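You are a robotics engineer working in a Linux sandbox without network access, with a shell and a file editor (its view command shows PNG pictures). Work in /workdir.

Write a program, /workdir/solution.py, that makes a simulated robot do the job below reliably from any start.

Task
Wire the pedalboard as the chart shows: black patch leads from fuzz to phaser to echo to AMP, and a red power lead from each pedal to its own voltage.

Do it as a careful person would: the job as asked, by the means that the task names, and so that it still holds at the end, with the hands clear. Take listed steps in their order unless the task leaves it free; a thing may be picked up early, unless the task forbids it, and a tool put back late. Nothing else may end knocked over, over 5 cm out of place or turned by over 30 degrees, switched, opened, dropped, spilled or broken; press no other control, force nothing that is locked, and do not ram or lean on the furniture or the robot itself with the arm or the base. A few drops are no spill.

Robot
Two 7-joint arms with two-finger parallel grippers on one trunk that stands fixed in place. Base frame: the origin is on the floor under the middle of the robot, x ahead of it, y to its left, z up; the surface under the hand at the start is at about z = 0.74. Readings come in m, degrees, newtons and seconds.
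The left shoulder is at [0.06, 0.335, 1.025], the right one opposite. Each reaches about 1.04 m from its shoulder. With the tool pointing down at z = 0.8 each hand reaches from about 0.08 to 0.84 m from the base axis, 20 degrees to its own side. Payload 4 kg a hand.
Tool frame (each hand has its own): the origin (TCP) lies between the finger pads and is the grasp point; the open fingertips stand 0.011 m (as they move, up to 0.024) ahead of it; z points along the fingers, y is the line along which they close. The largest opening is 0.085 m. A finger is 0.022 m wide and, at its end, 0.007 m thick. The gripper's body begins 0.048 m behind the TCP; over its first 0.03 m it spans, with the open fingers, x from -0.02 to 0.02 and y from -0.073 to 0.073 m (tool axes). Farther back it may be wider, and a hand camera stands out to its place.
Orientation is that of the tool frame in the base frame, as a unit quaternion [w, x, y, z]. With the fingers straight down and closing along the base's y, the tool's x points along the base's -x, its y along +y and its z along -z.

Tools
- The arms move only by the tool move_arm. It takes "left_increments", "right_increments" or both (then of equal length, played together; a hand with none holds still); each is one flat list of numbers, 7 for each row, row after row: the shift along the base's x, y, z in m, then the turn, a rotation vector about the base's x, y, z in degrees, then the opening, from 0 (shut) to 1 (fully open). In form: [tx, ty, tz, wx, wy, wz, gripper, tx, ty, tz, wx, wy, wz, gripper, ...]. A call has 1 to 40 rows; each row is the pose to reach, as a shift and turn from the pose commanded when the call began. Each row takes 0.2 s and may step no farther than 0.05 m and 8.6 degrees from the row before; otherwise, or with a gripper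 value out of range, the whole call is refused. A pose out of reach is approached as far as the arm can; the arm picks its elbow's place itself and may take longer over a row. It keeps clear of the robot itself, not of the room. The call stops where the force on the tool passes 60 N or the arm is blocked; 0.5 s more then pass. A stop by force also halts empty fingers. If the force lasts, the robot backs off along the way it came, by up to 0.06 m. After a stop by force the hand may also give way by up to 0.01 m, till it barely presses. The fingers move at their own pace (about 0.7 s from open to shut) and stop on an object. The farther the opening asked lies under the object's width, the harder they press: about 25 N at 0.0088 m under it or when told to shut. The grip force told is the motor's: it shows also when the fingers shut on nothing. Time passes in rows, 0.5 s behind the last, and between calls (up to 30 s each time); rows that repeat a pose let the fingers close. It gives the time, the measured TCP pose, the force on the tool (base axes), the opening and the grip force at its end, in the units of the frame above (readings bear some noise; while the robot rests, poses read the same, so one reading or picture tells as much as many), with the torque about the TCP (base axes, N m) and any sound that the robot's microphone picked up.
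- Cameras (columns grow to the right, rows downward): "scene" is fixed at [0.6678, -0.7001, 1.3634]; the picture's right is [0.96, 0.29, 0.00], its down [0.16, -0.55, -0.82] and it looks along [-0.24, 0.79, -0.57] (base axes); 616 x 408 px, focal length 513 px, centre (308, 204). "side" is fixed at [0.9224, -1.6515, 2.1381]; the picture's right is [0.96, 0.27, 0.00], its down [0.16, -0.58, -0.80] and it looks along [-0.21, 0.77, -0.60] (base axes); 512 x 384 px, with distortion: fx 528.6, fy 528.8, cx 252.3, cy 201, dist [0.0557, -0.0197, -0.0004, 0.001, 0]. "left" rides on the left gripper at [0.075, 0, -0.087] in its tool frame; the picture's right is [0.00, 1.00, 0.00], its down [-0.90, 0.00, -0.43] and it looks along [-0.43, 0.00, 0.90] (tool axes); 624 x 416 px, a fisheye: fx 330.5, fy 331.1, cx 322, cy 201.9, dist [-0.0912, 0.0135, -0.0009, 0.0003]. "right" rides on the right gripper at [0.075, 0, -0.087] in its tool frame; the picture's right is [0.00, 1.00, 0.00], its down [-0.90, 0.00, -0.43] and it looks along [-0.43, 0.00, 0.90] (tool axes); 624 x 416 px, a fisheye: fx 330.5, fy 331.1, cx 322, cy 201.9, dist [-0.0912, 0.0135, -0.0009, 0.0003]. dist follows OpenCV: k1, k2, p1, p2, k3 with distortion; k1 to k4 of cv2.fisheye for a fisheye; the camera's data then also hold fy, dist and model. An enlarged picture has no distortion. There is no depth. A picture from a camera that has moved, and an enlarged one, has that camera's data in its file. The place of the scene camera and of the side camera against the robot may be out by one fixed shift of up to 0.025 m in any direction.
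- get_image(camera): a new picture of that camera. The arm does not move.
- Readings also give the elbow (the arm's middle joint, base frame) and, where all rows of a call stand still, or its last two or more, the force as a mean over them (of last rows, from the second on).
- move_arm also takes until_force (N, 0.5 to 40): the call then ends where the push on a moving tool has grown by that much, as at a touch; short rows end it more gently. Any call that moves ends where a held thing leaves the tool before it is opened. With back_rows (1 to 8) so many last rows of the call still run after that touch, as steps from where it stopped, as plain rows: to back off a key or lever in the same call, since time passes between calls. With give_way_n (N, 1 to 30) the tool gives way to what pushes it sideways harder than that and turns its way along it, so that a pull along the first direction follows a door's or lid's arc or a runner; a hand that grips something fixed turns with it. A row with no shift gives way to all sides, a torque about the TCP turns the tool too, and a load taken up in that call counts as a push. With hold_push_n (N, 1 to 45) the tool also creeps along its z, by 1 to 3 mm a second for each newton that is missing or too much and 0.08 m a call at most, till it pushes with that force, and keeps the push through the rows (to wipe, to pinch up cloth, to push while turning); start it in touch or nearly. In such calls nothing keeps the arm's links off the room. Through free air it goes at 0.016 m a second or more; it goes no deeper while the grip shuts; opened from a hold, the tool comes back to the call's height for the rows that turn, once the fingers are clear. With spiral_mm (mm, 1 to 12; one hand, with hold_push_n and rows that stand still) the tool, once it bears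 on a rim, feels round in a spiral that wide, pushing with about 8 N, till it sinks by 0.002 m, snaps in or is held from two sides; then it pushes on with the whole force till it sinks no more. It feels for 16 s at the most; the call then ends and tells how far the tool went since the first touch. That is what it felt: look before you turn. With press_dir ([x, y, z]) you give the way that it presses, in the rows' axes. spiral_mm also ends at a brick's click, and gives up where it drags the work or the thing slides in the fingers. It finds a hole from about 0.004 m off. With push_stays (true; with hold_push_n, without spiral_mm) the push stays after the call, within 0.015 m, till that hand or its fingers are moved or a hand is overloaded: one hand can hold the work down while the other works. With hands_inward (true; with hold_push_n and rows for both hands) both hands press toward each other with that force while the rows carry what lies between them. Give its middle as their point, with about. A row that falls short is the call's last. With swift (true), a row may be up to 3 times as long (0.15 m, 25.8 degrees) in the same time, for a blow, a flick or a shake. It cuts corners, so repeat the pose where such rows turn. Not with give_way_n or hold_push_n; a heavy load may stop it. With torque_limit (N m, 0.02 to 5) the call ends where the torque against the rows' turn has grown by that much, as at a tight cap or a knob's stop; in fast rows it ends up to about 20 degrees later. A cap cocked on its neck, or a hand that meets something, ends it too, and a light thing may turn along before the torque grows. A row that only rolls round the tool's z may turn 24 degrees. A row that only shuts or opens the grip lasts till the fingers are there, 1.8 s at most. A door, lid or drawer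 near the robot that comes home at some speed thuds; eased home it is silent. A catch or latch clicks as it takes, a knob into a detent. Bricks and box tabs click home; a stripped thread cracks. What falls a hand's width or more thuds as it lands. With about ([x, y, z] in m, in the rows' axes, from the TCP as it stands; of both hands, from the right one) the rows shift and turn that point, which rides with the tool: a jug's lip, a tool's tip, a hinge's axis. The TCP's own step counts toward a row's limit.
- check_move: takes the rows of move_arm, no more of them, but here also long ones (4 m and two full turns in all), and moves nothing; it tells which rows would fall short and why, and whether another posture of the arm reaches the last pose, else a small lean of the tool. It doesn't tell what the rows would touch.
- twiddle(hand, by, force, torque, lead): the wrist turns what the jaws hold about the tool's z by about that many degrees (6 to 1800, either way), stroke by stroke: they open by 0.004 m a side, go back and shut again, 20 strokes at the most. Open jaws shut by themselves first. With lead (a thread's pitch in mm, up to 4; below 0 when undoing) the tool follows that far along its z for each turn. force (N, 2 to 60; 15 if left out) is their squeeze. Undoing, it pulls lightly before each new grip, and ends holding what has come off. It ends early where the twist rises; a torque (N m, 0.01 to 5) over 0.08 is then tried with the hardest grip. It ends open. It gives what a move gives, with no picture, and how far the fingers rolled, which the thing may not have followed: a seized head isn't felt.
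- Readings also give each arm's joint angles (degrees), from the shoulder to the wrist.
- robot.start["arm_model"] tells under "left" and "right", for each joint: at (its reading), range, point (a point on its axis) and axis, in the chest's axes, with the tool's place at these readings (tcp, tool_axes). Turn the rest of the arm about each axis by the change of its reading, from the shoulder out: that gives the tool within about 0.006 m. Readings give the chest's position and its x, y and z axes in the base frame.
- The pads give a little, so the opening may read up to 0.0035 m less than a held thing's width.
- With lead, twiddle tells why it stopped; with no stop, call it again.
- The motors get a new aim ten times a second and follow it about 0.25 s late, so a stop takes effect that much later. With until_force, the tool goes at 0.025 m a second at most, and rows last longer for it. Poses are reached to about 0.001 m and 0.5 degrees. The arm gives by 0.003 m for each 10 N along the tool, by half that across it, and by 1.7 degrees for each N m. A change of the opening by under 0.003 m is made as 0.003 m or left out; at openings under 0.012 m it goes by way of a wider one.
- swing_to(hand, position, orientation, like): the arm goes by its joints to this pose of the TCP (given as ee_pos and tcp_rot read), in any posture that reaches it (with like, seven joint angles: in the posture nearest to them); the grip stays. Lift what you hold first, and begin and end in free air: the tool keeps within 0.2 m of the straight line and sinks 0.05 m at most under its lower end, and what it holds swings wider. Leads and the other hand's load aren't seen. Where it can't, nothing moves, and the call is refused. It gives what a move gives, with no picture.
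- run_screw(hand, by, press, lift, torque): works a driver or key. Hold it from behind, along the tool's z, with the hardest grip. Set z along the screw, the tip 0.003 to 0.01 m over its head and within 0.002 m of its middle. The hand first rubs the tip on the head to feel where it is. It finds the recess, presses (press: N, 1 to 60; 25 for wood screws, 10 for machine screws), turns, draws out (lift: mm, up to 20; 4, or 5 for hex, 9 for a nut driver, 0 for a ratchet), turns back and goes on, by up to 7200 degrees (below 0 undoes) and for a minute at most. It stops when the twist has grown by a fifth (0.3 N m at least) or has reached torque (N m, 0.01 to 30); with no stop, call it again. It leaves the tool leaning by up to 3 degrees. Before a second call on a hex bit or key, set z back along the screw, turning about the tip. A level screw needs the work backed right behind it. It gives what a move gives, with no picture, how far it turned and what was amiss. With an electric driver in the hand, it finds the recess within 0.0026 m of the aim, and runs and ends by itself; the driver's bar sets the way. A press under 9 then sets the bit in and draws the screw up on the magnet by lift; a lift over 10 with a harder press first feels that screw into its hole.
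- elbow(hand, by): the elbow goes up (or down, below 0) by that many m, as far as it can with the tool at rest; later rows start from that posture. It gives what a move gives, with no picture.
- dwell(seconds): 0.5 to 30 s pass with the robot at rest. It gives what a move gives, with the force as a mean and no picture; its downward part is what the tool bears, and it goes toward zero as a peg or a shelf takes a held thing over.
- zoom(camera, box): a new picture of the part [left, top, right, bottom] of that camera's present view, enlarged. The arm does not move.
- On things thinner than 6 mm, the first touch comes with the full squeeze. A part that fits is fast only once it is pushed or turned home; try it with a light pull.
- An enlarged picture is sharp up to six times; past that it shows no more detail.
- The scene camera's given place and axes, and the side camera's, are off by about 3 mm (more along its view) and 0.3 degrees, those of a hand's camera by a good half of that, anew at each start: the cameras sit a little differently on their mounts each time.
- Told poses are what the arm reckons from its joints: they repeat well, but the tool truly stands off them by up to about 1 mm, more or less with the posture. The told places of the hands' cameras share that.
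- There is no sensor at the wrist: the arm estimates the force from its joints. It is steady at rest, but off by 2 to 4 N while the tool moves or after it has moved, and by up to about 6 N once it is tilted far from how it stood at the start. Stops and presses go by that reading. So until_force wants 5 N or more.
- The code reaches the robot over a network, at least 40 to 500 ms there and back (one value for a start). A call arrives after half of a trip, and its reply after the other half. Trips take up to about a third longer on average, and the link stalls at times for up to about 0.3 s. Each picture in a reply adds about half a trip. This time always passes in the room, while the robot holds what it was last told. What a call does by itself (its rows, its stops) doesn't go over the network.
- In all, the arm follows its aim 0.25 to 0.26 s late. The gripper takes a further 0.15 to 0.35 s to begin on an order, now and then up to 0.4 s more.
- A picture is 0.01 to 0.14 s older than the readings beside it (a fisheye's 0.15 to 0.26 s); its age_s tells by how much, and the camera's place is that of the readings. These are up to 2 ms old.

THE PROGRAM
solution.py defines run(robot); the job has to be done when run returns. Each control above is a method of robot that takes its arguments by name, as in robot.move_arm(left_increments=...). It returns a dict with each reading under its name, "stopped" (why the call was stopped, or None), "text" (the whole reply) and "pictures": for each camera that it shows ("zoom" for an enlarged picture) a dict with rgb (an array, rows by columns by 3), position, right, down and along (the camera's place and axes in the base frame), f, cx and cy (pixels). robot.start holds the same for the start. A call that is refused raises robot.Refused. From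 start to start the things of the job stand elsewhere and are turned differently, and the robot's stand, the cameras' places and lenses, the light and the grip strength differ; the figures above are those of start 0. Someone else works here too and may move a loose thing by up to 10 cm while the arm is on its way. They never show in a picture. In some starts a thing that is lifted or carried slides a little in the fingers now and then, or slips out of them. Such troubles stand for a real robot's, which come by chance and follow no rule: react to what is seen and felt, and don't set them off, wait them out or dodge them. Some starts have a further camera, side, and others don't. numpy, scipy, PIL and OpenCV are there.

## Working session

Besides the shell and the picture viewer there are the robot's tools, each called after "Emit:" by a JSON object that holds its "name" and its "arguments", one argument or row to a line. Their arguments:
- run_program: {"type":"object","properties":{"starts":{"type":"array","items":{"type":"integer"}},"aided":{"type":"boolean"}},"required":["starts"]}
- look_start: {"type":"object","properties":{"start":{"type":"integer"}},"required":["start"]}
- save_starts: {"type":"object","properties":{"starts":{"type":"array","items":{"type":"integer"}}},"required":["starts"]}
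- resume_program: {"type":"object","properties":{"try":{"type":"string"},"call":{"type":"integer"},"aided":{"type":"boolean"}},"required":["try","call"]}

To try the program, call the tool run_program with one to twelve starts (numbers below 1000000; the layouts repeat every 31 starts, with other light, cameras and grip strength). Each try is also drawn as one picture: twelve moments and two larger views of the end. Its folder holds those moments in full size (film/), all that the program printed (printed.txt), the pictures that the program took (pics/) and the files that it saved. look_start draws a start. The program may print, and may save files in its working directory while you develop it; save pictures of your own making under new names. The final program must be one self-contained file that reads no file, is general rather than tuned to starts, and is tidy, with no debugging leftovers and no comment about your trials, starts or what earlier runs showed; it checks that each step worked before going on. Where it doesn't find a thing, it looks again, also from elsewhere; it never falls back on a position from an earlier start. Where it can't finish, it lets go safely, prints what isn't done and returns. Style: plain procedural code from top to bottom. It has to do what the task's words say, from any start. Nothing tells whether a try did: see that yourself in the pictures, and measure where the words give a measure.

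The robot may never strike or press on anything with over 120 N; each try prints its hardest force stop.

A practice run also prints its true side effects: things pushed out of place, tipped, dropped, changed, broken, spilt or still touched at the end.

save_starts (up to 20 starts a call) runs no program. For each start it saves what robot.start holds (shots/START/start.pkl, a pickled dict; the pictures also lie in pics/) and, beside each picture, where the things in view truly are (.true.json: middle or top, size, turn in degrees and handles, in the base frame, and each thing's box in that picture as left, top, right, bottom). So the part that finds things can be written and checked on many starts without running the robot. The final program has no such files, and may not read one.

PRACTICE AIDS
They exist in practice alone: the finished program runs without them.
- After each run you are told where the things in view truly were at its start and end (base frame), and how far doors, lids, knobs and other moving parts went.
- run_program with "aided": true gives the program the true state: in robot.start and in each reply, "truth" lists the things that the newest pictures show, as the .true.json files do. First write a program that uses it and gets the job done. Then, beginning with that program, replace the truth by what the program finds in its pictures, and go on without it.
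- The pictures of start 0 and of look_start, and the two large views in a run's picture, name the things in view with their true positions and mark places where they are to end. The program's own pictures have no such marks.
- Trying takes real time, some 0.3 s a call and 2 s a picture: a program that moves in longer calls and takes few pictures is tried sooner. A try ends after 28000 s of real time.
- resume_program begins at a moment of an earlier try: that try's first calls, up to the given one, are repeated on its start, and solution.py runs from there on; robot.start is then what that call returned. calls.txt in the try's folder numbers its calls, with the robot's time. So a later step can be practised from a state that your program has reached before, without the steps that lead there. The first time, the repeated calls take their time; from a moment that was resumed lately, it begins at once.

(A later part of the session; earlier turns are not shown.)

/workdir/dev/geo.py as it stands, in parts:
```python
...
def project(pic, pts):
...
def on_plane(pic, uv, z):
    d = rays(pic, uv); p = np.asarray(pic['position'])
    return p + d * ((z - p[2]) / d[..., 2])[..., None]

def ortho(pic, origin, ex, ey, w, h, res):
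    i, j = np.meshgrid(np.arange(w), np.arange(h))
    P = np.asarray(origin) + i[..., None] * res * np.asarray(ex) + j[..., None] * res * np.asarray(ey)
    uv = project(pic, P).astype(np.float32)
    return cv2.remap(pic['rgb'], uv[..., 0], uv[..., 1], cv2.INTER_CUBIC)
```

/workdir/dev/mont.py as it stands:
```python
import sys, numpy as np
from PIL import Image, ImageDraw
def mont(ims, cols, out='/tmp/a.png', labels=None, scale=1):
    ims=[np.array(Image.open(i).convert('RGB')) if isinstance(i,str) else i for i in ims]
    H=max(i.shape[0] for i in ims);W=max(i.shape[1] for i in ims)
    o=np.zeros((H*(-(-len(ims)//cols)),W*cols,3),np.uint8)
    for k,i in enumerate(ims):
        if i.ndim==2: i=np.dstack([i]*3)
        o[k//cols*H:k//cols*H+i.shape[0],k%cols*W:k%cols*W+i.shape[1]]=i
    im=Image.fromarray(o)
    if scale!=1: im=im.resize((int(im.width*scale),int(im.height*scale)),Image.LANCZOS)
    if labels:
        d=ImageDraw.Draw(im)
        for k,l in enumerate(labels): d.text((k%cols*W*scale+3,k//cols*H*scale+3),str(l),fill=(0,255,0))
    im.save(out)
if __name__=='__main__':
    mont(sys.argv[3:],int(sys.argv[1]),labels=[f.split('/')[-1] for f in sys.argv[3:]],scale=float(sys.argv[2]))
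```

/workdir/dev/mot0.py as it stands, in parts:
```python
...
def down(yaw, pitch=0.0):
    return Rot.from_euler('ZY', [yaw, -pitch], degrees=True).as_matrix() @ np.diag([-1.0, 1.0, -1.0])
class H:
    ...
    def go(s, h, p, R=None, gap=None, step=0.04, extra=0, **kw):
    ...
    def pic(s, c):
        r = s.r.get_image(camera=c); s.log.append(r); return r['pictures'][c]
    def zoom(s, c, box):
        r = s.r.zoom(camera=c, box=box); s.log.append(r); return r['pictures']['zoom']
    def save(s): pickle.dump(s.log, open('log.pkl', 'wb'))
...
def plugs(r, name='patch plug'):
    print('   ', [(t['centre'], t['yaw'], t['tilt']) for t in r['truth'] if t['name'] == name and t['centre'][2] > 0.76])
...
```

View /tmp/a.png

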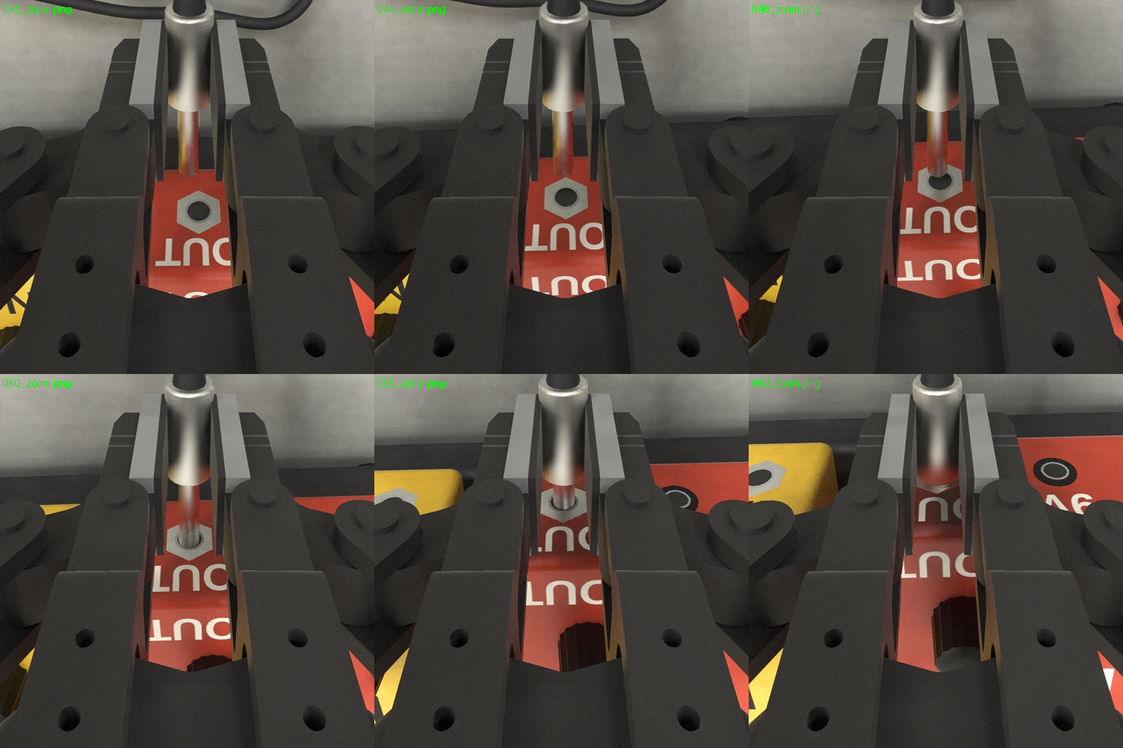

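```bash
cd /workdir/dev && python3 -c "
import json,glob
for i in range(31):
    th=json.load(open(f'../shots/{i}/pics/000_side.true.json'))['things']
    print(i,sorted(round(t['centre'][2]*1000-740) for t in th if 'plug' in t['name']),[t['tilt'] for t in th if 'plug' in t['name'] and t['tilt']!=90], end=' | ')
    if i%2: print()
"
cat > ex5.py <<'EOF'
def run(robot):
    h = H(robot); h.grip['right'] = 0
    n = np.array([np.cos(np.radians(45)), np.sin(np.radians(45)), 0]); u = np.array([n[1], -n[0], 0]); Z = np.array([0, 0, 1.0])
    P0 = np.array([0.4509, 0.1728, 0.8055])
    h.go('right', P0 + 0.007 * n, step=0.002, extra=2)
    r = h.go('right', P0, step=0.002, extra=2)
    home = P0.copy()
    for d in (0.002, 0.004, 0.007, 0.010, 0.02, 0.04):
        h.go('right', home - d * n, step=0.002, extra=2)
    plugs(h.pic('right') and h.log[-1])
    for du, dz, pitch in ((0.002, 0, 0), (0, -0.003, 0), (0.004, 0, 0), (0, 0, 6)):
        print('--- offset', du, dz, pitch)
        o = du * u + dz * Z; R = down(45, pitch)
        tipv = np.array([-0.045, 0, 0.0195]); o = o + down(45) @ tipv - R @ tipv
        h.go('right', home - 0.036 * n + o, R, step=0.01, extra=1)
        r = h.go('right', home - 0.018 * n + o, step=0.002, extra=1, until_force=8)
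        if not r['stopped']:
            r = h.go('right', home + 0.014 * n + o, step=0.002, extra=1, until_force=28)
        h.zoom('right', [222, 216, 422, 416]); plugs(h.log[-1])
        h.go('right', home - 0.042 * n + o, step=0.004, extra=1)
    h.save()
EOF
cat geo.py mot0.py ex5.py > ../solution.py
```

```text
0 [5, 5, 5, 5, 6, 6, 6, 6, 6, 8] [88, 94] | 1 [5, 5, 5, 5, 6, 6, 6, 6, 6, 6] [] | 
2 [5, 5, 5, 5, 6, 6, 6, 6, 6, 6] [] | 3 [5, 5, 5, 5, 6, 6, 6, 6, 6, 6] [] | 
4 [5, 5, 5, 5, 6, 6, 6, 6, 6, 6] [] | 5 [5, 5, 5, 5, 6, 6, 6, 6, 6, 6] [] | 
6 [5, 5, 5, 5, 6, 6, 6, 6, 6, 6] [] | 7 [5, 5, 5, 5, 6, 6, 6, 6, 6, 6] [] | 
8 [5, 5, 5, 5, 6, 6, 6, 6, 6, 6] [] | 9 [5, 5, 5, 5, 6, 6, 6, 6, 6, 8] [95] | 
10 [5, 5, 5, 5, 6, 6, 6, 6, 6, 6] [] | 11 [5, 5, 5, 5, 6, 6, 6, 6, 6, 6] [] | 
12 [5, 5, 5, 5, 6, 6, 6, 6, 6, 7] [91] | 13 [5, 5, 5, 5, 6, 6, 6, 6, 6, 7] [88] | 
14 [5, 5, 5, 5, 6, 6, 6, 6, 6, 6] [] | 15 [5, 5, 5, 6, 6, 6, 6, 6, 6, 6] [89] | 
16 [5, 5, 5, 5, 6, 6, 6, 6, 6, 6] [] | 17 [5, 5, 5, 5, 6, 6, 6, 6, 6, 6] [] | 
18 [5, 5, 5, 5, 6, 6, 6, 6, 6, 7] [88] | 19 [5, 5, 5, 5, 6, 6, 6, 6, 6, 7] [89] | 
20 [5, 5, 5, 5, 6, 6, 6, 6, 6, 6] [] | 21 [5, 5, 5, 5, 6, 6, 6, 6, 6, 6] [] | 
22 [5, 5, 5, 5, 6, 6, 6, 6, 6, 6] [] | 23 [5, 5, 5, 5, 6, 6, 6, 6, 6, 6] [] | 
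24 [5, 5, 5, 5, 6, 6, 6, 6, 6, 6] [] | 25 [5, 5, 5, 5, 6, 6, 6, 6, 6, 6] [] | 
26 [5, 5, 5, 5, 6, 6, 6, 6, 6, 7] [88] | 27 [5, 5, 5, 5, 6, 6, 6, 6, 6, 7] [91] | 
28 [5, 5, 5, 6, 6, 6, 6, 6, 6, 6] [] | 29 [5, 5, 5, 5, 6, 6, 6, 6, 6, 7] [88] | 
30 [5, 5, 5, 5, 6, 6, 6, 6, 6, 8] [89] | 
```

Emit:
{"name": "resume_program", "arguments": {
  "try": "runs/007_start0",
  "call": 49,
  "aided": true
}}

```text
start 0: the program ran to its end; ended at 108 s after 25 calls; force stops 0; side effects: ped patch1 b is still touched; picture: runs/008_start0/film.png
truly, at the start (base frame, m): patch lead middle [0.26, 0.07, 0.743]; patch plug middle [0.342, -0.002, 0.746], turned -122.0 degrees; patch plug middle [0.36, 0.028, 0.746], turned 59.0 degrees; patch lead middle [0.4, 0.041, 0.743]; patch plug middle [0.425, -0.066, 0.746], turned -157.0 degrees; patch plug middle [0.458, -0.051, 0.746], turned -157.0 degrees; patch lead middle [0.432, 0.113, 0.747]; patch plug middle [0.504, 0.031, 0.746], turned -136.0 degrees; patch plug middle [0.515, 0.054, 0.748], turned -134.0 degrees; power lead middle [0.593, -0.231, 0.743]; power plug middle [0.508, -0.181, 0.745], turned 49.0 degrees; power plug middle [0.531, -0.155, 0.745], turned 49.0 degrees; power lead middle [0.607, -0.166, 0.743]; power plug middle [0.526, -0.11, 0.745], turned 45.0 degrees; power plug middle [0.551, -0.085, 0.745], turned 45.0 degrees; power lead middle [0.67, -0.131, 0.743]
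truly, at the end (base frame, m): patch lead middle [0.252, 0.061, 0.743]; patch plug middle [0.342, -0.002, 0.746], turned 60.0 degrees; patch plug middle [0.352, 0.021, 0.747], turned -117.0 degrees; patch lead middle [0.345, 0.072, 0.756]; patch plug middle [0.425, -0.021, 0.747], turned 48.0 degrees; patch plug middle [0.439, 0.149, 0.786], turned 127.0 degrees; patch lead middle [0.432, 0.113, 0.747]; patch plug middle [0.504, 0.031, 0.746], turned -136.0 degrees; patch plug middle [0.515, 0.054, 0.748], turned -134.0 degrees; power lead middle [0.593, -0.231, 0.743]; power plug middle [0.508, -0.181, 0.745], turned 49.0 degrees; power plug middle [0.531, -0.155, 0.745], turned 49.0 degrees; power lead middle [0.607, -0.166, 0.743]; power plug middle [0.526, -0.11, 0.745], turned 45.0 degrees; power plug middle [0.551, -0.085, 0.745], turned 45.0 degrees; power lead middle [0.67, -0.131, 0.743]
0.4344, 0.1476, 0.8063] F [10.9, 1.5, -6.1] gap 0.0131 24.7 [0.69, 0.04, 0.45] [] 92.0
    [([0.442, 0.154, 0.786], 172.0, 89)]
--- offset 0.002 0 0
go right [0.4269 0.1459 0.8055] -> [0.4343, 0.1475, 0.8062] F [4.0, -3.9, -4.2] gap 0.0137 24.5 [0.63, 0.2, 0.57] [] 93.1
go right [0.4396 0.1587 0.8055] -> [0.4347, 0.1476, 0.8061] F [0.3, -3.4, -1.7] gap 0.0131 24.9 [0.49, 0.14, 0.38] ["stopped in row 4 (right hand): the force on the tool changed by as much as was asked; the commanded pose now lies on the row's line, as far along as the tool got"] 94.5
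    [([0.442, 0.154, 0.786], 178.0, 89)]
go right [0.4226 0.1417 0.8055] -> [0.4317, 0.1431, 0.8063] F [13.2, 3.4, -5.1] gap 0.0137 25.2 [0.59, -0.02, 0.54] [] 96.2
--- offset 0 -0.003 0
go right [0.4254 0.1473 0.8025] -> [0.4319, 0.1434, 0.8061] F [5.9, -9.5, 2.7] gap 0.0137 24.6 [0.48, 0.06, 0.46] [] 97.2
go right [0.4382 0.1601 0.8025] -> [0.432, 0.1434, 0.8056] F [0.6, -3.3, -2.3] gap 0.0137 24.5 [0.5, 0.06, 0.44] ["stopped in row 4 (right hand): the force on the tool changed by as much as was asked; the commanded pose now lies on the row's line, as far along as the tool got"] 98.5
    [([0.439, 0.149, 0.786], 148.0, 90)]
go right [0.4212 0.1431 0.8025] -> [0.4315, 0.1434, 0.8055] F [12.7, 0.5, -0.8] gap 0.0137 24.7 [0.36, -0.23, 0.41] [] 100.0
--- offset 0.004 0 0
go right [0.4283 0.1445 0.8055] -> [0.4318, 0.1433, 0.8055] F [5.1, -2.6, -2.1] gap 0.0137 24.7 [0.35, 0.06, 0.47] [] 101.0
go right [0.441  0.1572 0.8055] -> [0.432, 0.1433, 0.8056] F [1.0, -2.8, -0.9] gap 0.0137 25.1 [0.27, 0.14, 0.41] ["stopped in row 4 (right hand): the force on the tool changed by as much as was asked; the commanded pose now lies on the row's line, as far along as the tool got"] 102.3
    [([0.439, 0.149, 0.786], 146.0, 90)]
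go right [0.424  0.1403 0.8055] -> [0.4317, 0.1431, 0.8055] F [12.1, 5.1, -5.2] gap 0.0137 25.0 [0.45, 0.01, 0.36] [] 103.8
--- offset 0 0 6
go right [0.4242 0.1461 0.8007] -> [0.4304, 0.1421, 0.8045] F [7.1, -9.9, 5.5] gap 0.014 25.2 [0.21, -0.01, 0.53] [] 104.8
go right [0.4369 0.1588 0.8007] -> [0.4308, 0.142, 0.8048] F [1.6, -3.0, 0.4] gap 0.014 24.7 [0.32, 0.11, 0.45] ["stopped in row 3 (right hand): the force on the tool changed by as much as was asked; the commanded pose now lies on the row's line, as far along as the tool got"] 106.0
    [([0.439, 0.149, 0.786], 128.0, 91)]
go right [0.4199 0.1418 0.8007] -> [0.4303, 0.1421, 0.8046] F [14.3, 1.0, 2.3] gap 0.014 24.4 [0.28, -0.18, 0.53] [] 107.5
```

```bash
cd /workdir; d=$(ls -d runs/* | tail -1); tail -2 runs/007_start0/calls.txt; cat $d/printed.txt | sed 's/^go right//; s/: the force on the tool changed.*got//' | cut -c1-200; python3 dev/mont.py 4 0.6 $(ls $d/pics/*zoom.png | tail -4)
```

```text
48 77.7 s move_arm
49 77.8 s zoom
 [0.4558 0.1777 0.8055] -> [0.4527, 0.1751, 0.8054] F [-13.7, -12.2, 1.3] gap 0.0128 24.6 [-0.24, 0.12, 0.06] [] 79.8
 [0.4509 0.1728 0.8055] -> [0.4525, 0.1749, 0.8052] F [-5.1, -2.1, -1.6] gap 0.0128 24.6 [-0.2, 0.05, 0.11] [] 81.6
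 [0.4495 0.1714 0.8055] -> [0.4524, 0.1748, 0.8051] F [-2.0, 2.1, -3.6] gap 0.0128 24.9 [-0.08, 0.07, 0.1] [] 82.7
 [0.4481 0.17   0.8055] -> [0.4523, 0.1746, 0.8052] F [1.0, 6.4, -4.7] gap 0.0128 24.8 [-0.09, -0.01, 0.09] [] 83.9
 [0.446  0.1679 0.8055] -> [0.4523, 0.1745, 0.8054] F [3.6, 9.6, -6.5] gap 0.0128 24.8 [-0.02, -0.01, 0.08] [] 85.3
 [0.4438 0.1657 0.8055] -> [0.4508, 0.1727, 0.806] F [4.8, 10.7, -7.2] gap 0.0128 25.1 [0.27, 0.14, 0.21] [] 86.7
 [0.4368 0.1587 0.8055] -> [0.4451, 0.1648, 0.8064] F [6.7, 8.2, -5.5] gap 0.0128 24.7 [0.31, -0.02, 0.2] [] 88.8
 [0.4226 0.1445 0.8055] -> [0.4344, 0.1476, 0.8063] F [10.9, 1.5, -6.1] gap 0.0131 24.7 [0.69, 0.04, 0.45] [] 92.0
    [([0.442, 0.154, 0.786], 172.0, 89)]
--- offset 0.002 0 0
 [0.4269 0.1459 0.8055] -> [0.4343, 0.1475, 0.8062] F [4.0, -3.9, -4.2] gap 0.0137 24.5 [0.63, 0.2, 0.57] [] 93.1
 [0.4396 0.1587 0.8055] -> [0.4347, 0.1476, 0.8061] F [0.3, -3.4, -1.7] gap 0.0131 24.9 [0.49, 0.14, 0.38] ["stopped in row 4 (right hand)"] 94.5
    [([0.442, 0.154, 0.786], 178.0, 89)]
 [0.4226 0.1417 0.8055] -> [0.4317, 0.1431, 0.8063] F [13.2, 3.4, -5.1] gap 0.0137 25.2 [0.59, -0.02, 0.54] [] 96.2
--- offset 0 -0.003 0
 [0.4254 0.1473 0.8025] -> [0.4319, 0.1434, 0.8061] F [5.9, -9.5, 2.7] gap 0.0137 24.6 [0.48, 0.06, 0.46] [] 97.2
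 [0.4382 0.1601 0.8025] -> [0.432, 0.1434, 0.8056] F [0.6, -3.3, -2.3] gap 0.0137 24.5 [0.5, 0.06, 0.44] ["stopped in row 4 (right hand)"] 98.5
    [([0.439, 0.149, 0.786], 148.0, 90)]
 [0.4212 0.1431 0.8025] -> [0.4315, 0.1434, 0.8055] F [12.7, 0.5, -0.8] gap 0.0137 24.7 [0.36, -0.23, 0.41] [] 100.0
--- offset 0.004 0 0
 [0.4283 0.1445 0.8055] -> [0.4318, 0.1433, 0.8055] F [5.1, -2.6, -2.1] gap 0.0137 24.7 [0.35, 0.06, 0.47] [] 101.0
 [0.441  0.1572 0.8055] -> [0.432, 0.1433, 0.8056] F [1.0, -2.8, -0.9] gap 0.0137 25.1 [0.27, 0.14, 0.41] ["stopped in row 4 (right hand)"] 102.3
    [([0.439, 0.149, 0.786], 146.0, 90)]
 [0.424  0.1403 0.8055] -> [0.4317, 0.1431, 0.8055] F [12.1, 5.1, -5.2] gap 0.0137 25.0 [0.45, 0.01, 0.36] [] 103.8
--- offset 0 0 6
 [0.4242 0.1461 0.8007] -> [0.4304, 0.1421, 0.8045] F [7.1, -9.9, 5.5] gap 0.014 25.2 [0.21, -0.01, 0.53] [] 104.8
 [0.4369 0.1588 0.8007] -> [0.4308, 0.142, 0.8048] F [1.6, -3.0, 0.4] gap 0.014 24.7 [0.32, 0.11, 0.45] ["stopped in row 3 (right hand)"] 106.0
    [([0.439, 0.149, 0.786], 128.0, 91)]
 [0.4199 0.1418 0.8007] -> [0.4303, 0.1421, 0.8046] F [14.3, 1.0, 2.3] gap 0.014 24.4 [0.28, -0.18, 0.53] [] 107.5
```

View /tmp/a.png

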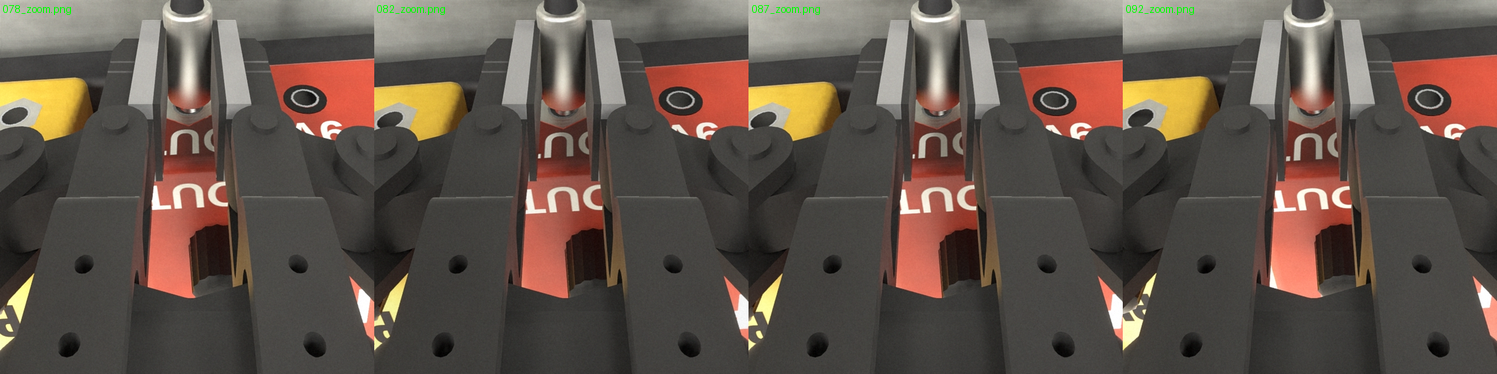

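```bash
cd /workdir; ls runs/008_start0/film runs/007_start0/film; python3 dev/mont.py 2 1.3 runs/005_start0/film/00* $(ls runs/007_start0/film/* | tail -1) $(ls runs/008_start0/film/* | tail -1) $(ls runs/008_start0/pics/*right.png | tail -1)
```

```text
runs/007_start0/film:
00_59s.png
01_59s.png
02_59s.png
03_59s.png
04_66s.png
05_66s.png
06_71s.png
07_71s.png
08_78s.png
09_78s.png
10_78s.png
11_78s.png

runs/008_start0/film:
00_59s.png
01_66s.png
02_71s.png
03_71s.png
04_78s.png
05_83s.png
06_89s.png
07_95s.png
08_100s.png
09_100s.png
10_106s.png
11_108s.png
```

View /tmp/a.png

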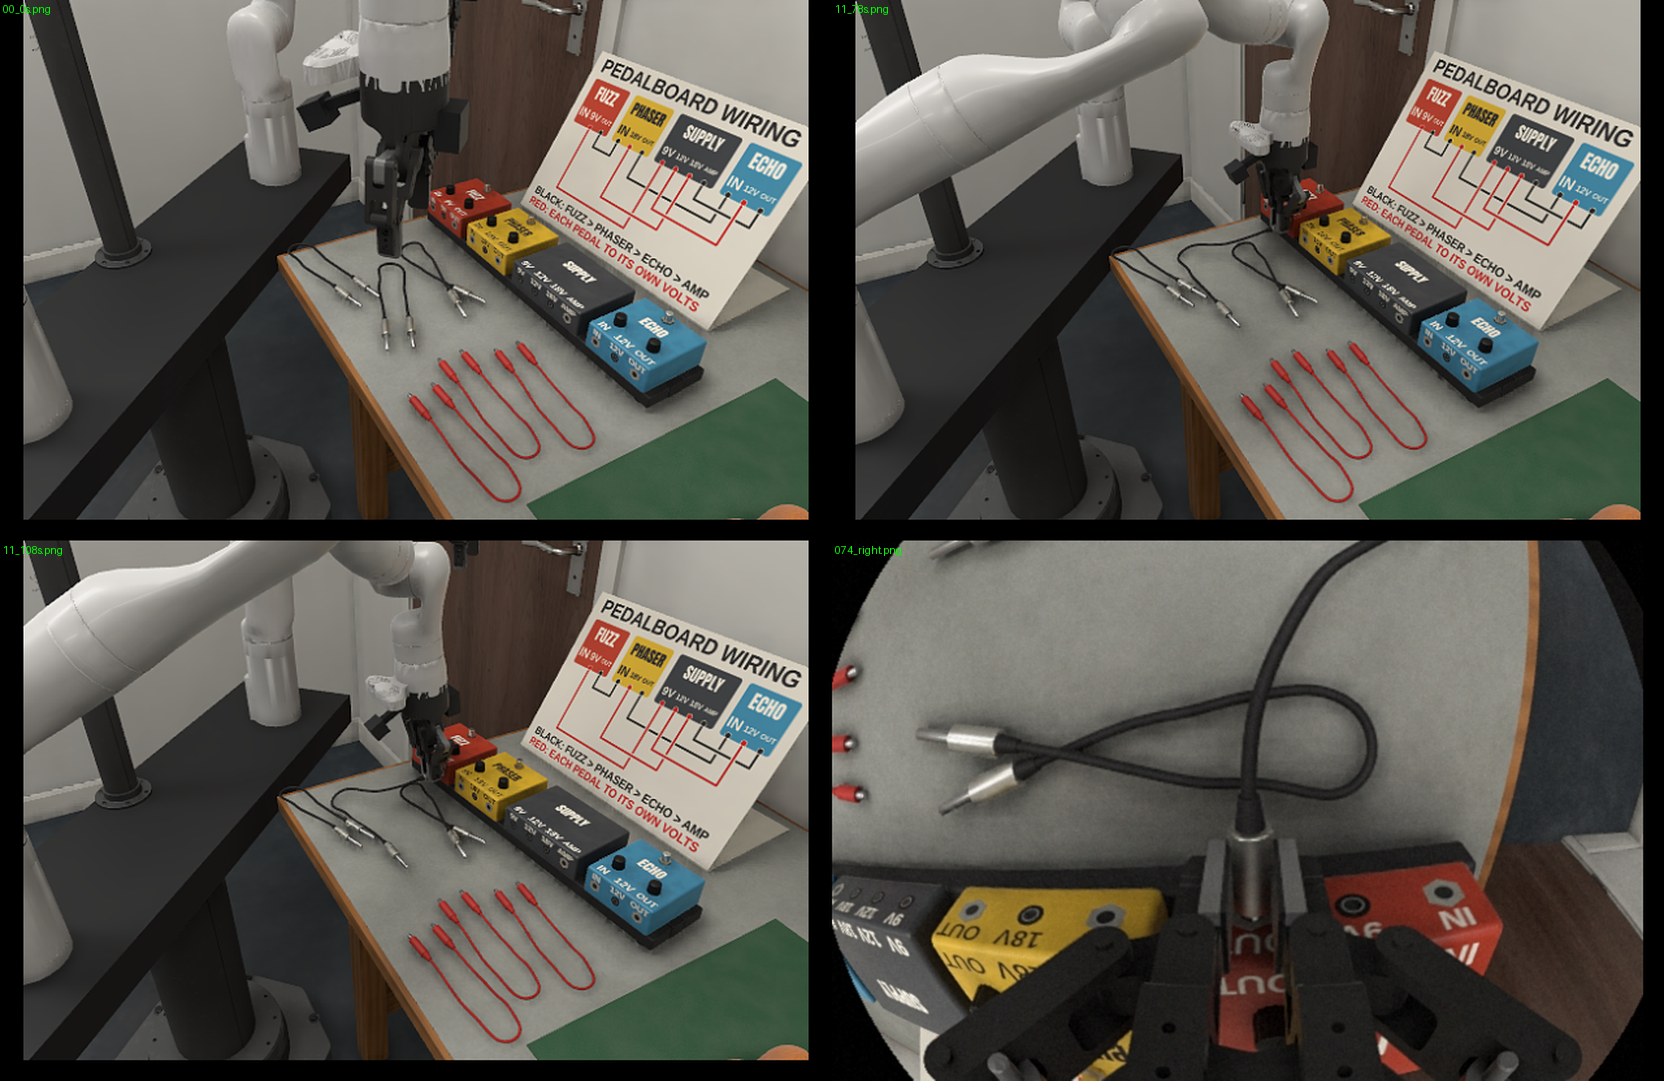

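```bash
cd /workdir/dev && cat > t4.py <<'EOF'
from geo import *
from mont import mont
from scipy.optimize import least_squares
import pickle
L=pickle.load(open('../runs/003_start0/log.pkl','rb'))
P=[list(r['pictures'].values())[0] for r in L if r['pictures']]
U=np.array([0,34,68,120,154,188,240,274,308,342,394,428,462])/1000
def frame(b): 
    n=np.array([np.cos(b[3]),np.sin(b[3]),0]); return np.array(b[:3]),np.array([n[1],-n[0],0]),n
b=np.array([0.4611-0.068*.707,0.1795+.068*.707,0.786,np.radians(45)])
def centre(p,X,u):
    res=2.5e-4; im=ortho(p,X-0.016*u+[0,0,0.016],u,[0,0,-1],129,129,res).astype(np.float32)
    g=im.mean(2); best=None
    w=np.hypot(*np.mgrid[-28:29,-28:29])<26
    sc=np.full((129,129),-1.0)
    for y in range(40,90):
        for x in range(40,90):
            a=g[y-28:y+29,x-28:x+29]; c=a[::-1,::-1]; a=a[w]-a[w].mean(); c=c[w]-c[w].mean()
            sc[y,x]=(a@c)/(a@a+500*w.sum()*.05)
    y,x=np.unravel_index(sc.argmax(),sc.shape)
    if sc[y,x]<.75: return None
    dx=.5*(sc[y,x-1]-sc[y,x+1])/(sc[y,x-1]-2*sc[y,x]+sc[y,x+1]);dy=.5*(sc[y-1,x]-sc[y+1,x])/(sc[y-1,x]-2*sc[y,x]+sc[y+1,x])
    return project(p,X+(x+dx-64)*res*u-[0,0,(y+dy-64)*res])
o,u,n=frame(b); obs=[]
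for k,p in enumerate(P):
    for j in range(13):
        X=o+U[j]*u; uv=project(p,X); H,W=p['rgb'].shape[:2]
        if not(20<uv[0]<W-20 and 20<uv[1]<H-20) or k==0: continue
        c=centre(p,X,u)
        if c is not None: obs.append((k,j,c))
def res(x,free):
    o,u,n=frame(x[:4]); UU=U+(np.r_[0,x[4:16]] if free else 0)
    return np.concatenate([(project(P[k],o+UU[j]*u)-c)*330/P[k]['f'] for k,j,c in obs])
r=least_squares(res,b,args=(0,),loss='soft_l1',f_scale=.3); print(len(obs),r.x,np.degrees(r.x[3]),np.median(abs(r.fun)))
r2=least_squares(res,np.r_[r.x,np.zeros(12)],args=(1,),loss='soft_l1',f_scale=.3); print(r2.x[:4],np.round(r2.x[4:]*1000,1),np.median(abs(r2.fun)))
o,u,n=frame(r.x); pickle.dump(r.x,open('b0.pkl','wb'))
def ruler(im,res):
    for x in range(0,im.shape[1],int(round(.01/res))): im[-8 if round(x*res*100)%5 else -20:,x]=(255,0,255)
    for y in range(0,im.shape[0],int(round(.01/res))): im[y,:8 if round(y*res*100)%5 else 20]=(255,0,255)
    return im
ims=[ruler(ortho(P[k],o-0.05*u+[0,0,0.04],u,[0,0,-1],1650,270,1/3000),1/3000) for k in (3,)]
ims+=[ruler(ortho(P[k],o-0.05*u+.12*n+[0,0,z],u,-n,1650,420,1/3000),1/3000) for k,z in ((3,0.024),(6,0.024))]
S=pickle.load(open('../shots/0/start.pkl','rb'))
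Image=np.vstack(ims); mont([Image],1)
EOF
python3 t4.py
```

```text
19 [0.41130916 0.22456554 0.78723002 0.80881207] 46.34151812687915 0.6464214732157914
[0.41106807 0.22490538 0.78710373 0.808841  ] [ 0.2  0.4  0.6  3.4  0.6 -1.5 -1.9  3.2 -0.  -4.2  0.   3.1] 0.2488754999454864
```

View /tmp/a.png

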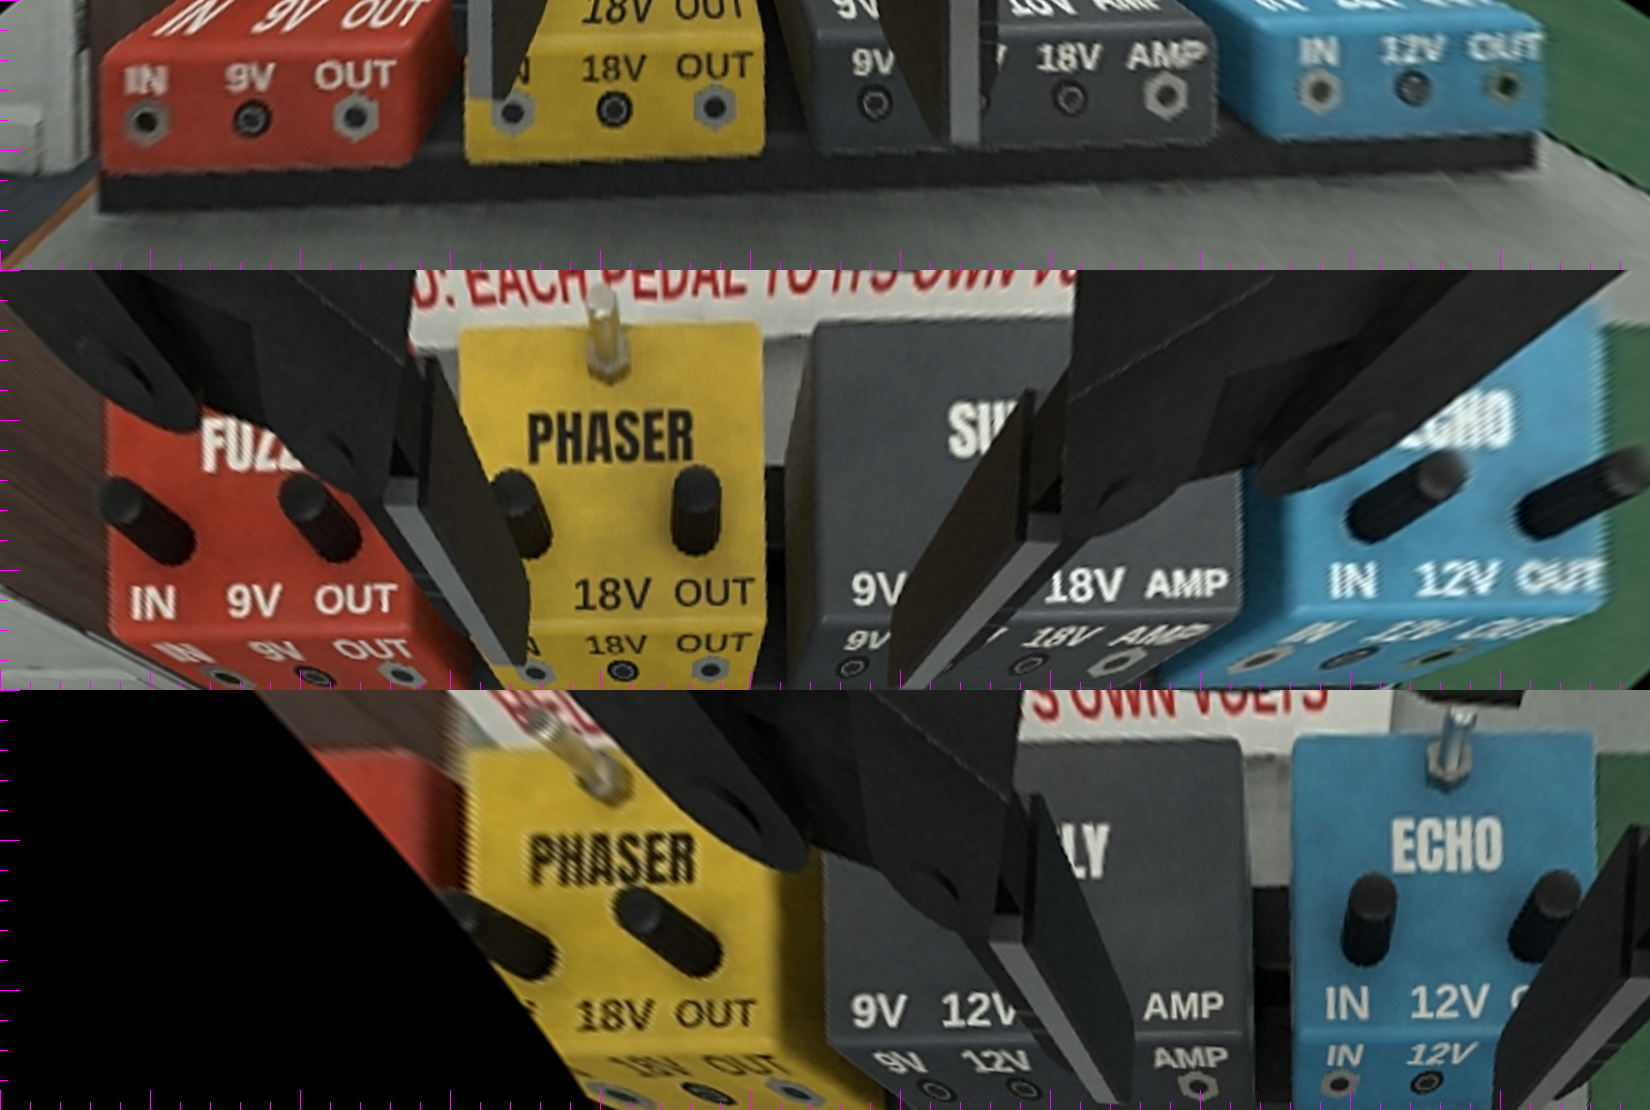

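```bash
cd /workdir/dev && cat > t4.py <<'EOF'
from geo import *
from mont import mont
from scipy.optimize import least_squares
import pickle
L=pickle.load(open('../runs/003_start0/log.pkl','rb'))
P=[list(r['pictures'].values())[0] for r in L if r['pictures']]
U=np.array([0,34,68,120,154,188,240,274,308,342,394,428,462])/1000
HEX=[0,2,3,5,9,10,12]
def frame(b): 
    n=np.array([np.cos(b[3]),np.sin(b[3]),0]); return np.array(b[:3]),np.array([n[1],-n[0],0]),n
b=np.array([0.4611-0.068*.74,0.1795+.068*.67,0.786,np.radians(48)])
res=2.5e-4
def templ(j):
    r=np.hypot(*np.mgrid[-24:25,-24:25])*res*1000
    if j in HEX: return cv2.GaussianBlur((r>3.3).astype(np.float32),(0,0),2)[2:-2,2:-2]
    r=np.hypot(*np.mgrid[-32:33,-32:33])*res*1000
    return cv2.GaussianBlur(((r>5.8)+.5*((r>3)&(r<3.6))).astype(np.float32),(0,0),2)
def centre(p,X,u,j,S):
    T=templ(j); h=T.shape[0]//2+S
    im=ortho(p,X-h*res*u+[0,0,h*res],u,[0,0,-1],2*h+1,2*h+1,res).astype(np.float32)
    g=im.mean(2) if j in HEX else im.max(2)
    sc=cv2.matchTemplate(g,T,cv2.TM_CCOEFF_NORMED)
    y,x=np.unravel_index(sc.argmax(),sc.shape)
    if sc[y,x]<.75 or min(x,y)==0 or max(x,y)==2*S: return None
    dx=.5*(sc[y,x-1]-sc[y,x+1])/(sc[y,x-1]-2*sc[y,x]+sc[y,x+1]);dy=.5*(sc[y-1,x]-sc[y+1,x])/(sc[y-1,x]-2*sc[y,x]+sc[y+1,x])
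    return project(p,X+(x+dx-S)*res*u-[0,0,(y+dy-S)*res])
def resid(x,free):
    o,u,n=frame(x[:4]); UU=U+(np.r_[0,x[4:16]] if free else 0)
    return np.concatenate([(project(P[k],o+UU[j]*u)-c)*330/P[k]['f'] for k,j,c in obs])
for S in (30,20,16):
    o,u,n=frame(b); obs=[]
    for k,p in enumerate(P):
        for j in range(13):
            X=o+U[j]*u; uv=project(p,X); H,W=p['rgb'].shape[:2]
            if not(20<uv[0]<W-20 and 20<uv[1]<H-20) or k==0: continue
            c=centre(p,X,u,j,S)
            if c is not None: obs.append((k,j,c))
    r=least_squares(resid,b,args=(0,),loss='soft_l1',f_scale=.3); b=r.x; print(len(obs),r.x,np.degrees(r.x[3]),np.median(abs(r.fun)))
r2=least_squares(resid,np.r_[r.x,np.zeros(12)],args=(1,),loss='soft_l1',f_scale=.3); print(r2.x[:4],np.round(r2.x[4:]*1000,1),np.median(abs(r2.fun)))
print([(k,j,*np.round(e,1).tolist()) for (k,j,c),e in zip(obs,r.fun.reshape(-1,2))])
o,u,n=frame(r.x); pickle.dump(r.x,open('b0.pkl','wb'))
def ruler(im,res):
    for x in range(0,im.shape[1],int(round(.01/res))): im[-8 if round(x*res*100)%5 else -20:,x]=(255,0,255)
    for y in range(0,im.shape[0],int(round(.01/res))): im[y,:8 if round(y*res*100)%5 else 20]=(255,0,255)
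    return im
ims=[ruler(ortho(P[k],o-0.05*u+[0,0,0.04],u,[0,0,-1],1650,270,1/3000),1/3000) for k in (3,)]
ims+=[ruler(ortho(P[k],o-0.05*u+.12*n+[0,0,z],u,-n,1650,420,1/3000),1/3000) for k,z in ((3,0.024),(6,0.024))]
Image=np.vstack(ims); mont([Image],1)
EOF
python3 t4.py
```

```text
25 [0.41060651 0.22339577 0.78788865 0.8257761 ] 47.31348532105924 0.36821856310626855
26 [0.41059075 0.22333667 0.7879649  0.8259851 ] 47.32545992839406 0.3940023487007135
26 [0.41059055 0.22333516 0.78796672 0.82598522] 47.32546716359538 0.39508341870190655
[0.41048481 0.22361019 0.78781468 0.8255712 ] [0.1 0.1 0.2 0.2 0.2 0.  0.  0.  2.9 0.  0.  0. ] 0.29975452969956073
[(1, 0, -0.1, 0.3), (1, 1, -0.1, 0.1), (1, 2, -0.2, 0.6), (1, 3, -0.1, 0.7), (1, 5, -0.1, 0.9), (2, 0, -0.6, 0.2), (2, 1, -0.6, 0.1), (2, 2, -0.6, 0.6), (2, 3, -0.7, 0.8), (3, 0, 0.0, -0.6), (3, 1, 0.2, -0.8), (3, 2, -0.0, -0.5), (3, 3, 0.0, -0.4), (3, 4, -0.0, -1.0), (3, 5, 0.1, -0.7), (3, 9, 3.6, -0.6), (4, 2, 0.2, -0.1), (4, 3, 0.1, -0.0), (4, 4, 0.1, -0.4), (4, 5, -0.0, 0.0), (4, 9, 5.7, -0.1), (5, 9, 3.9, 0.7), (6, 4, -0.3, -0.5), (6, 5, -0.5, -0.1), (6, 9, 3.8, -0.5), (7, 9, 6.0, 0.8)]
```

View /tmp/a.png

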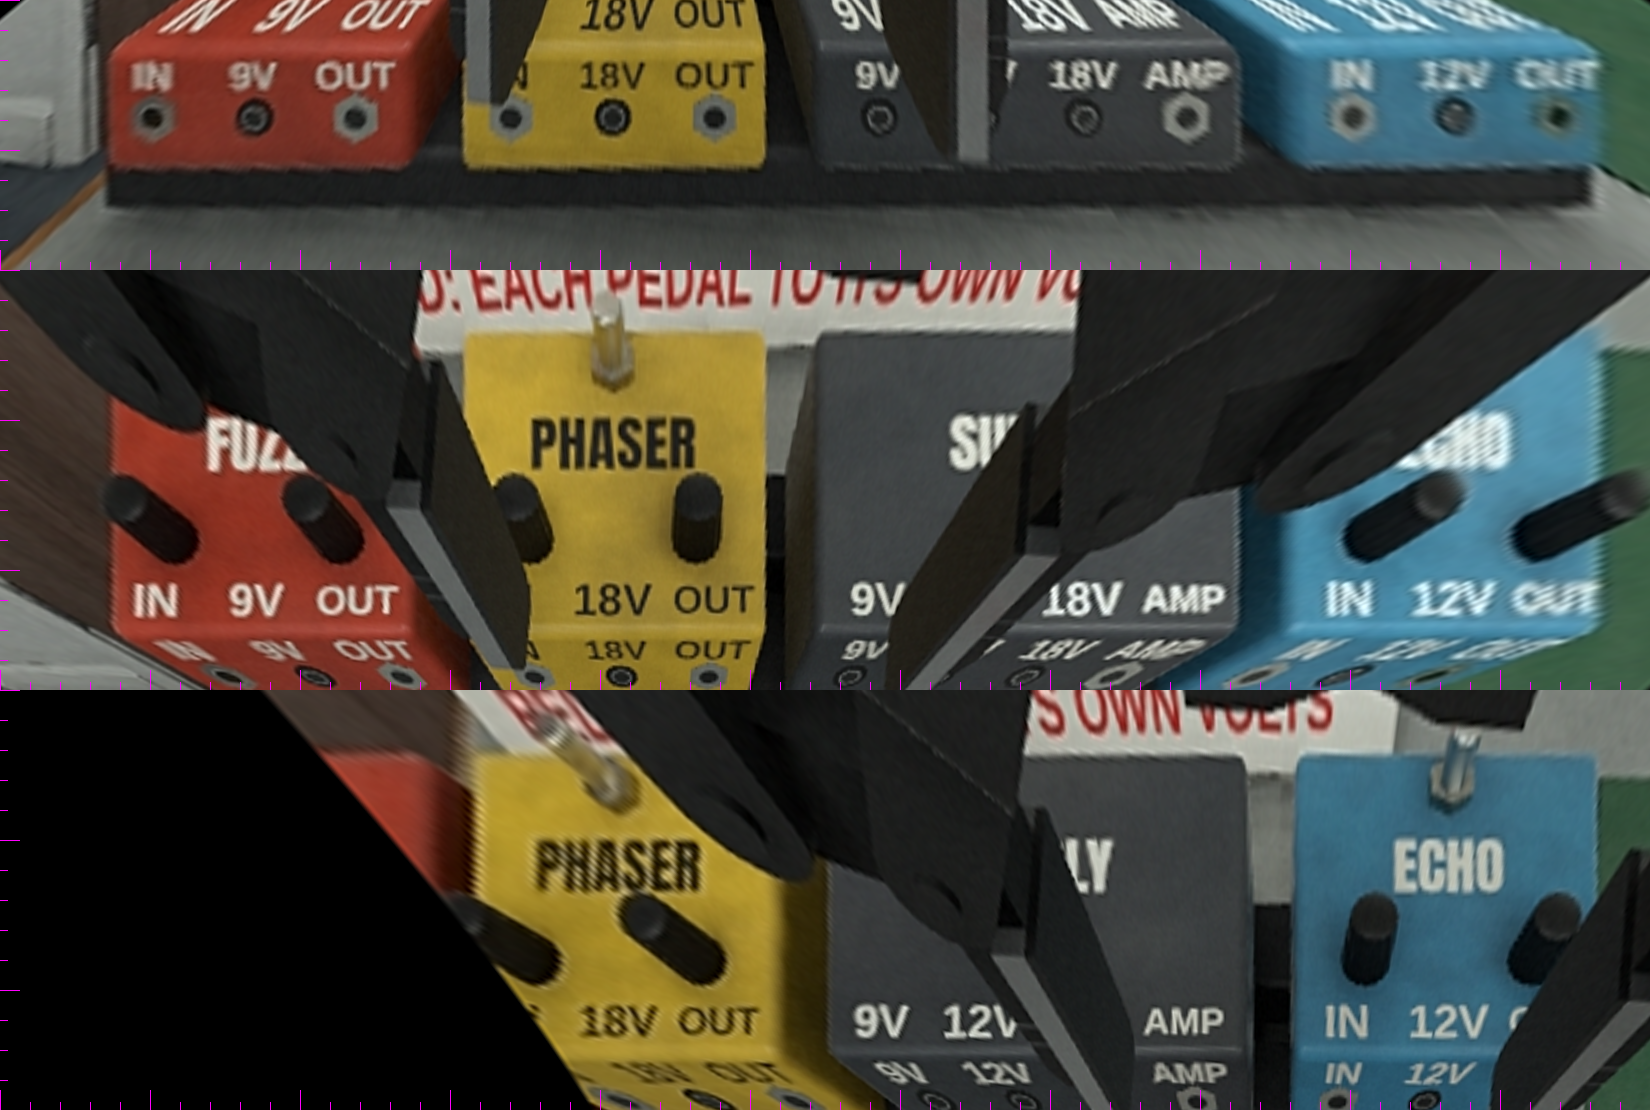

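```bash
cd /workdir/dev && cat ../runs/005_start0/calls.txt | tail -12 | tr '\n' ';'
cat > ex6.py <<'EOF'
U=np.array([0,34,68,120,154,188,243,277,311,345,400,434,468])/1000
HEX=[0,2,3,5,9,10,12]; RES=2e-4
def templ(j):
    r=np.hypot(*np.mgrid[-28:29,-28:29])*RES*1000
    if j in HEX: return cv2.GaussianBlur((r>3.3).astype(np.float32),(0,0),2)
    r=np.hypot(*np.mgrid[-34:35,-34:35])*RES*1000
    return cv2.GaussianBlur(((r>5.8)+1.0*((r>3)&(r<3.6))).astype(np.float32),(0,0),1.5)
def centre(p,X,u,j,S=30):
    T=templ(j); h=T.shape[0]//2+S
    im=ortho(p,X-h*RES*u+[0,0,h*RES],u,[0,0,-1],2*h+1,2*h+1,RES).astype(np.float32)
    sc=cv2.matchTemplate(im.mean(2),T,cv2.TM_CCOEFF_NORMED)
    y,x=np.unravel_index(sc.argmax(),sc.shape); print('jack',j,sc.max(),(x-S)*RES,(y-S)*RES)
    return project(p,X+(x-S)*RES*u-[0,0,(y-S)*RES])
def run(robot):
    h = H(robot); h.grip['right'] = 0
    Y = 47.3; n = np.array([np.cos(np.radians(Y)), np.sin(np.radians(Y)), 0]); u = np.array([n[1], -n[0], 0]); Z = np.array([0, 0, 1.0])
    O = np.array([0.4106, 0.2233, 0.786]) + 0.002 * n
    def insert(j, tip, dz, steps, name):
        J = O + U[j] * u
        h.go('right', J - 0.10 * n + 0.04 * Z, down(Y), step=0.03)
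        h.go('right', J - (tip + 0.016) * n + dz * Z, down(Y), step=0.02, extra=1)
        p = h.zoom('right', [222, 216, 422, 416]); J = on_plane(p, centre(p, J, u, j), 0.786); print(J)
        h.pic('scene')
        h.go('right', J - (tip + 0.005) * n + dz * Z, down(Y), step=0.02, extra=1)
        for d in steps:
            r = h.go('right', J + (d - tip) * n + dz * Z, step=0.003, extra=0)
            print('      depth', round((np.array(r['right_ee_pos']) - J) @ n + tip, 4), 'push', round(-np.array(r['right_force']) @ n, 1))
            if 'snap' in r['text']: break
        h.zoom('right', [222, 216, 422, 416]); h.pic('scene')
        P = np.array(r['right_ee_pos'])
        h.go('right', P, extra=1)
        h.go('right', P, gap=0.024, extra=3)
        h.go('right', P - 0.005 * n + 0.08 * Z, step=0.02)
        h.pic('right'); h.pic('scene')
    insert(12, 0.045, 0.0195, (0.005, 0.015, 0.022, 0.026, 0.030, 0.034, 0.038, 0.042, 0.046, 0.05), 'patch plug')
    a = np.array([np.cos(np.radians(135)), np.sin(np.radians(135)), 0])
    c = np.array([0.551, -0.085, 0])
    h.go('right', c + [0, 0, 0.88], down(135), gap=0.026)
    h.go('right', c + [0, 0, 0.80], extra=1); h.pic('right')
    h.go('right', c + [0, 0, 0.7655], step=0.01, extra=1)
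    h.go('right', c + [0, 0, 0.7655], gap=0.0, extra=3)
    h.go('right', c + [0, 0, 0.86], step=0.02)
    h.zoom('right', [222, 216, 422, 416])
    insert(11, 0.0245, 0.020, (0.003, 0.006, 0.009, 0.012, 0.015, 0.018, 0.021, 0.024, 0.027), 'power plug')
    h.save()
EOF
cat geo.py mot0.py ex6.py > ../solution.py
```

```text
20 50.2 s move_arm;21 50.3 s get_image;22 51.9 s move_arm;23 51.9 s get_image;24 53.8 s move_arm;25 53.8 s zoom;26 55.2 s move_arm;27 55.3 s zoom;28 59.1 s move_arm;29 59.2 s get_image;30 59.3 s zoom;31 59.4 s get_image;
```

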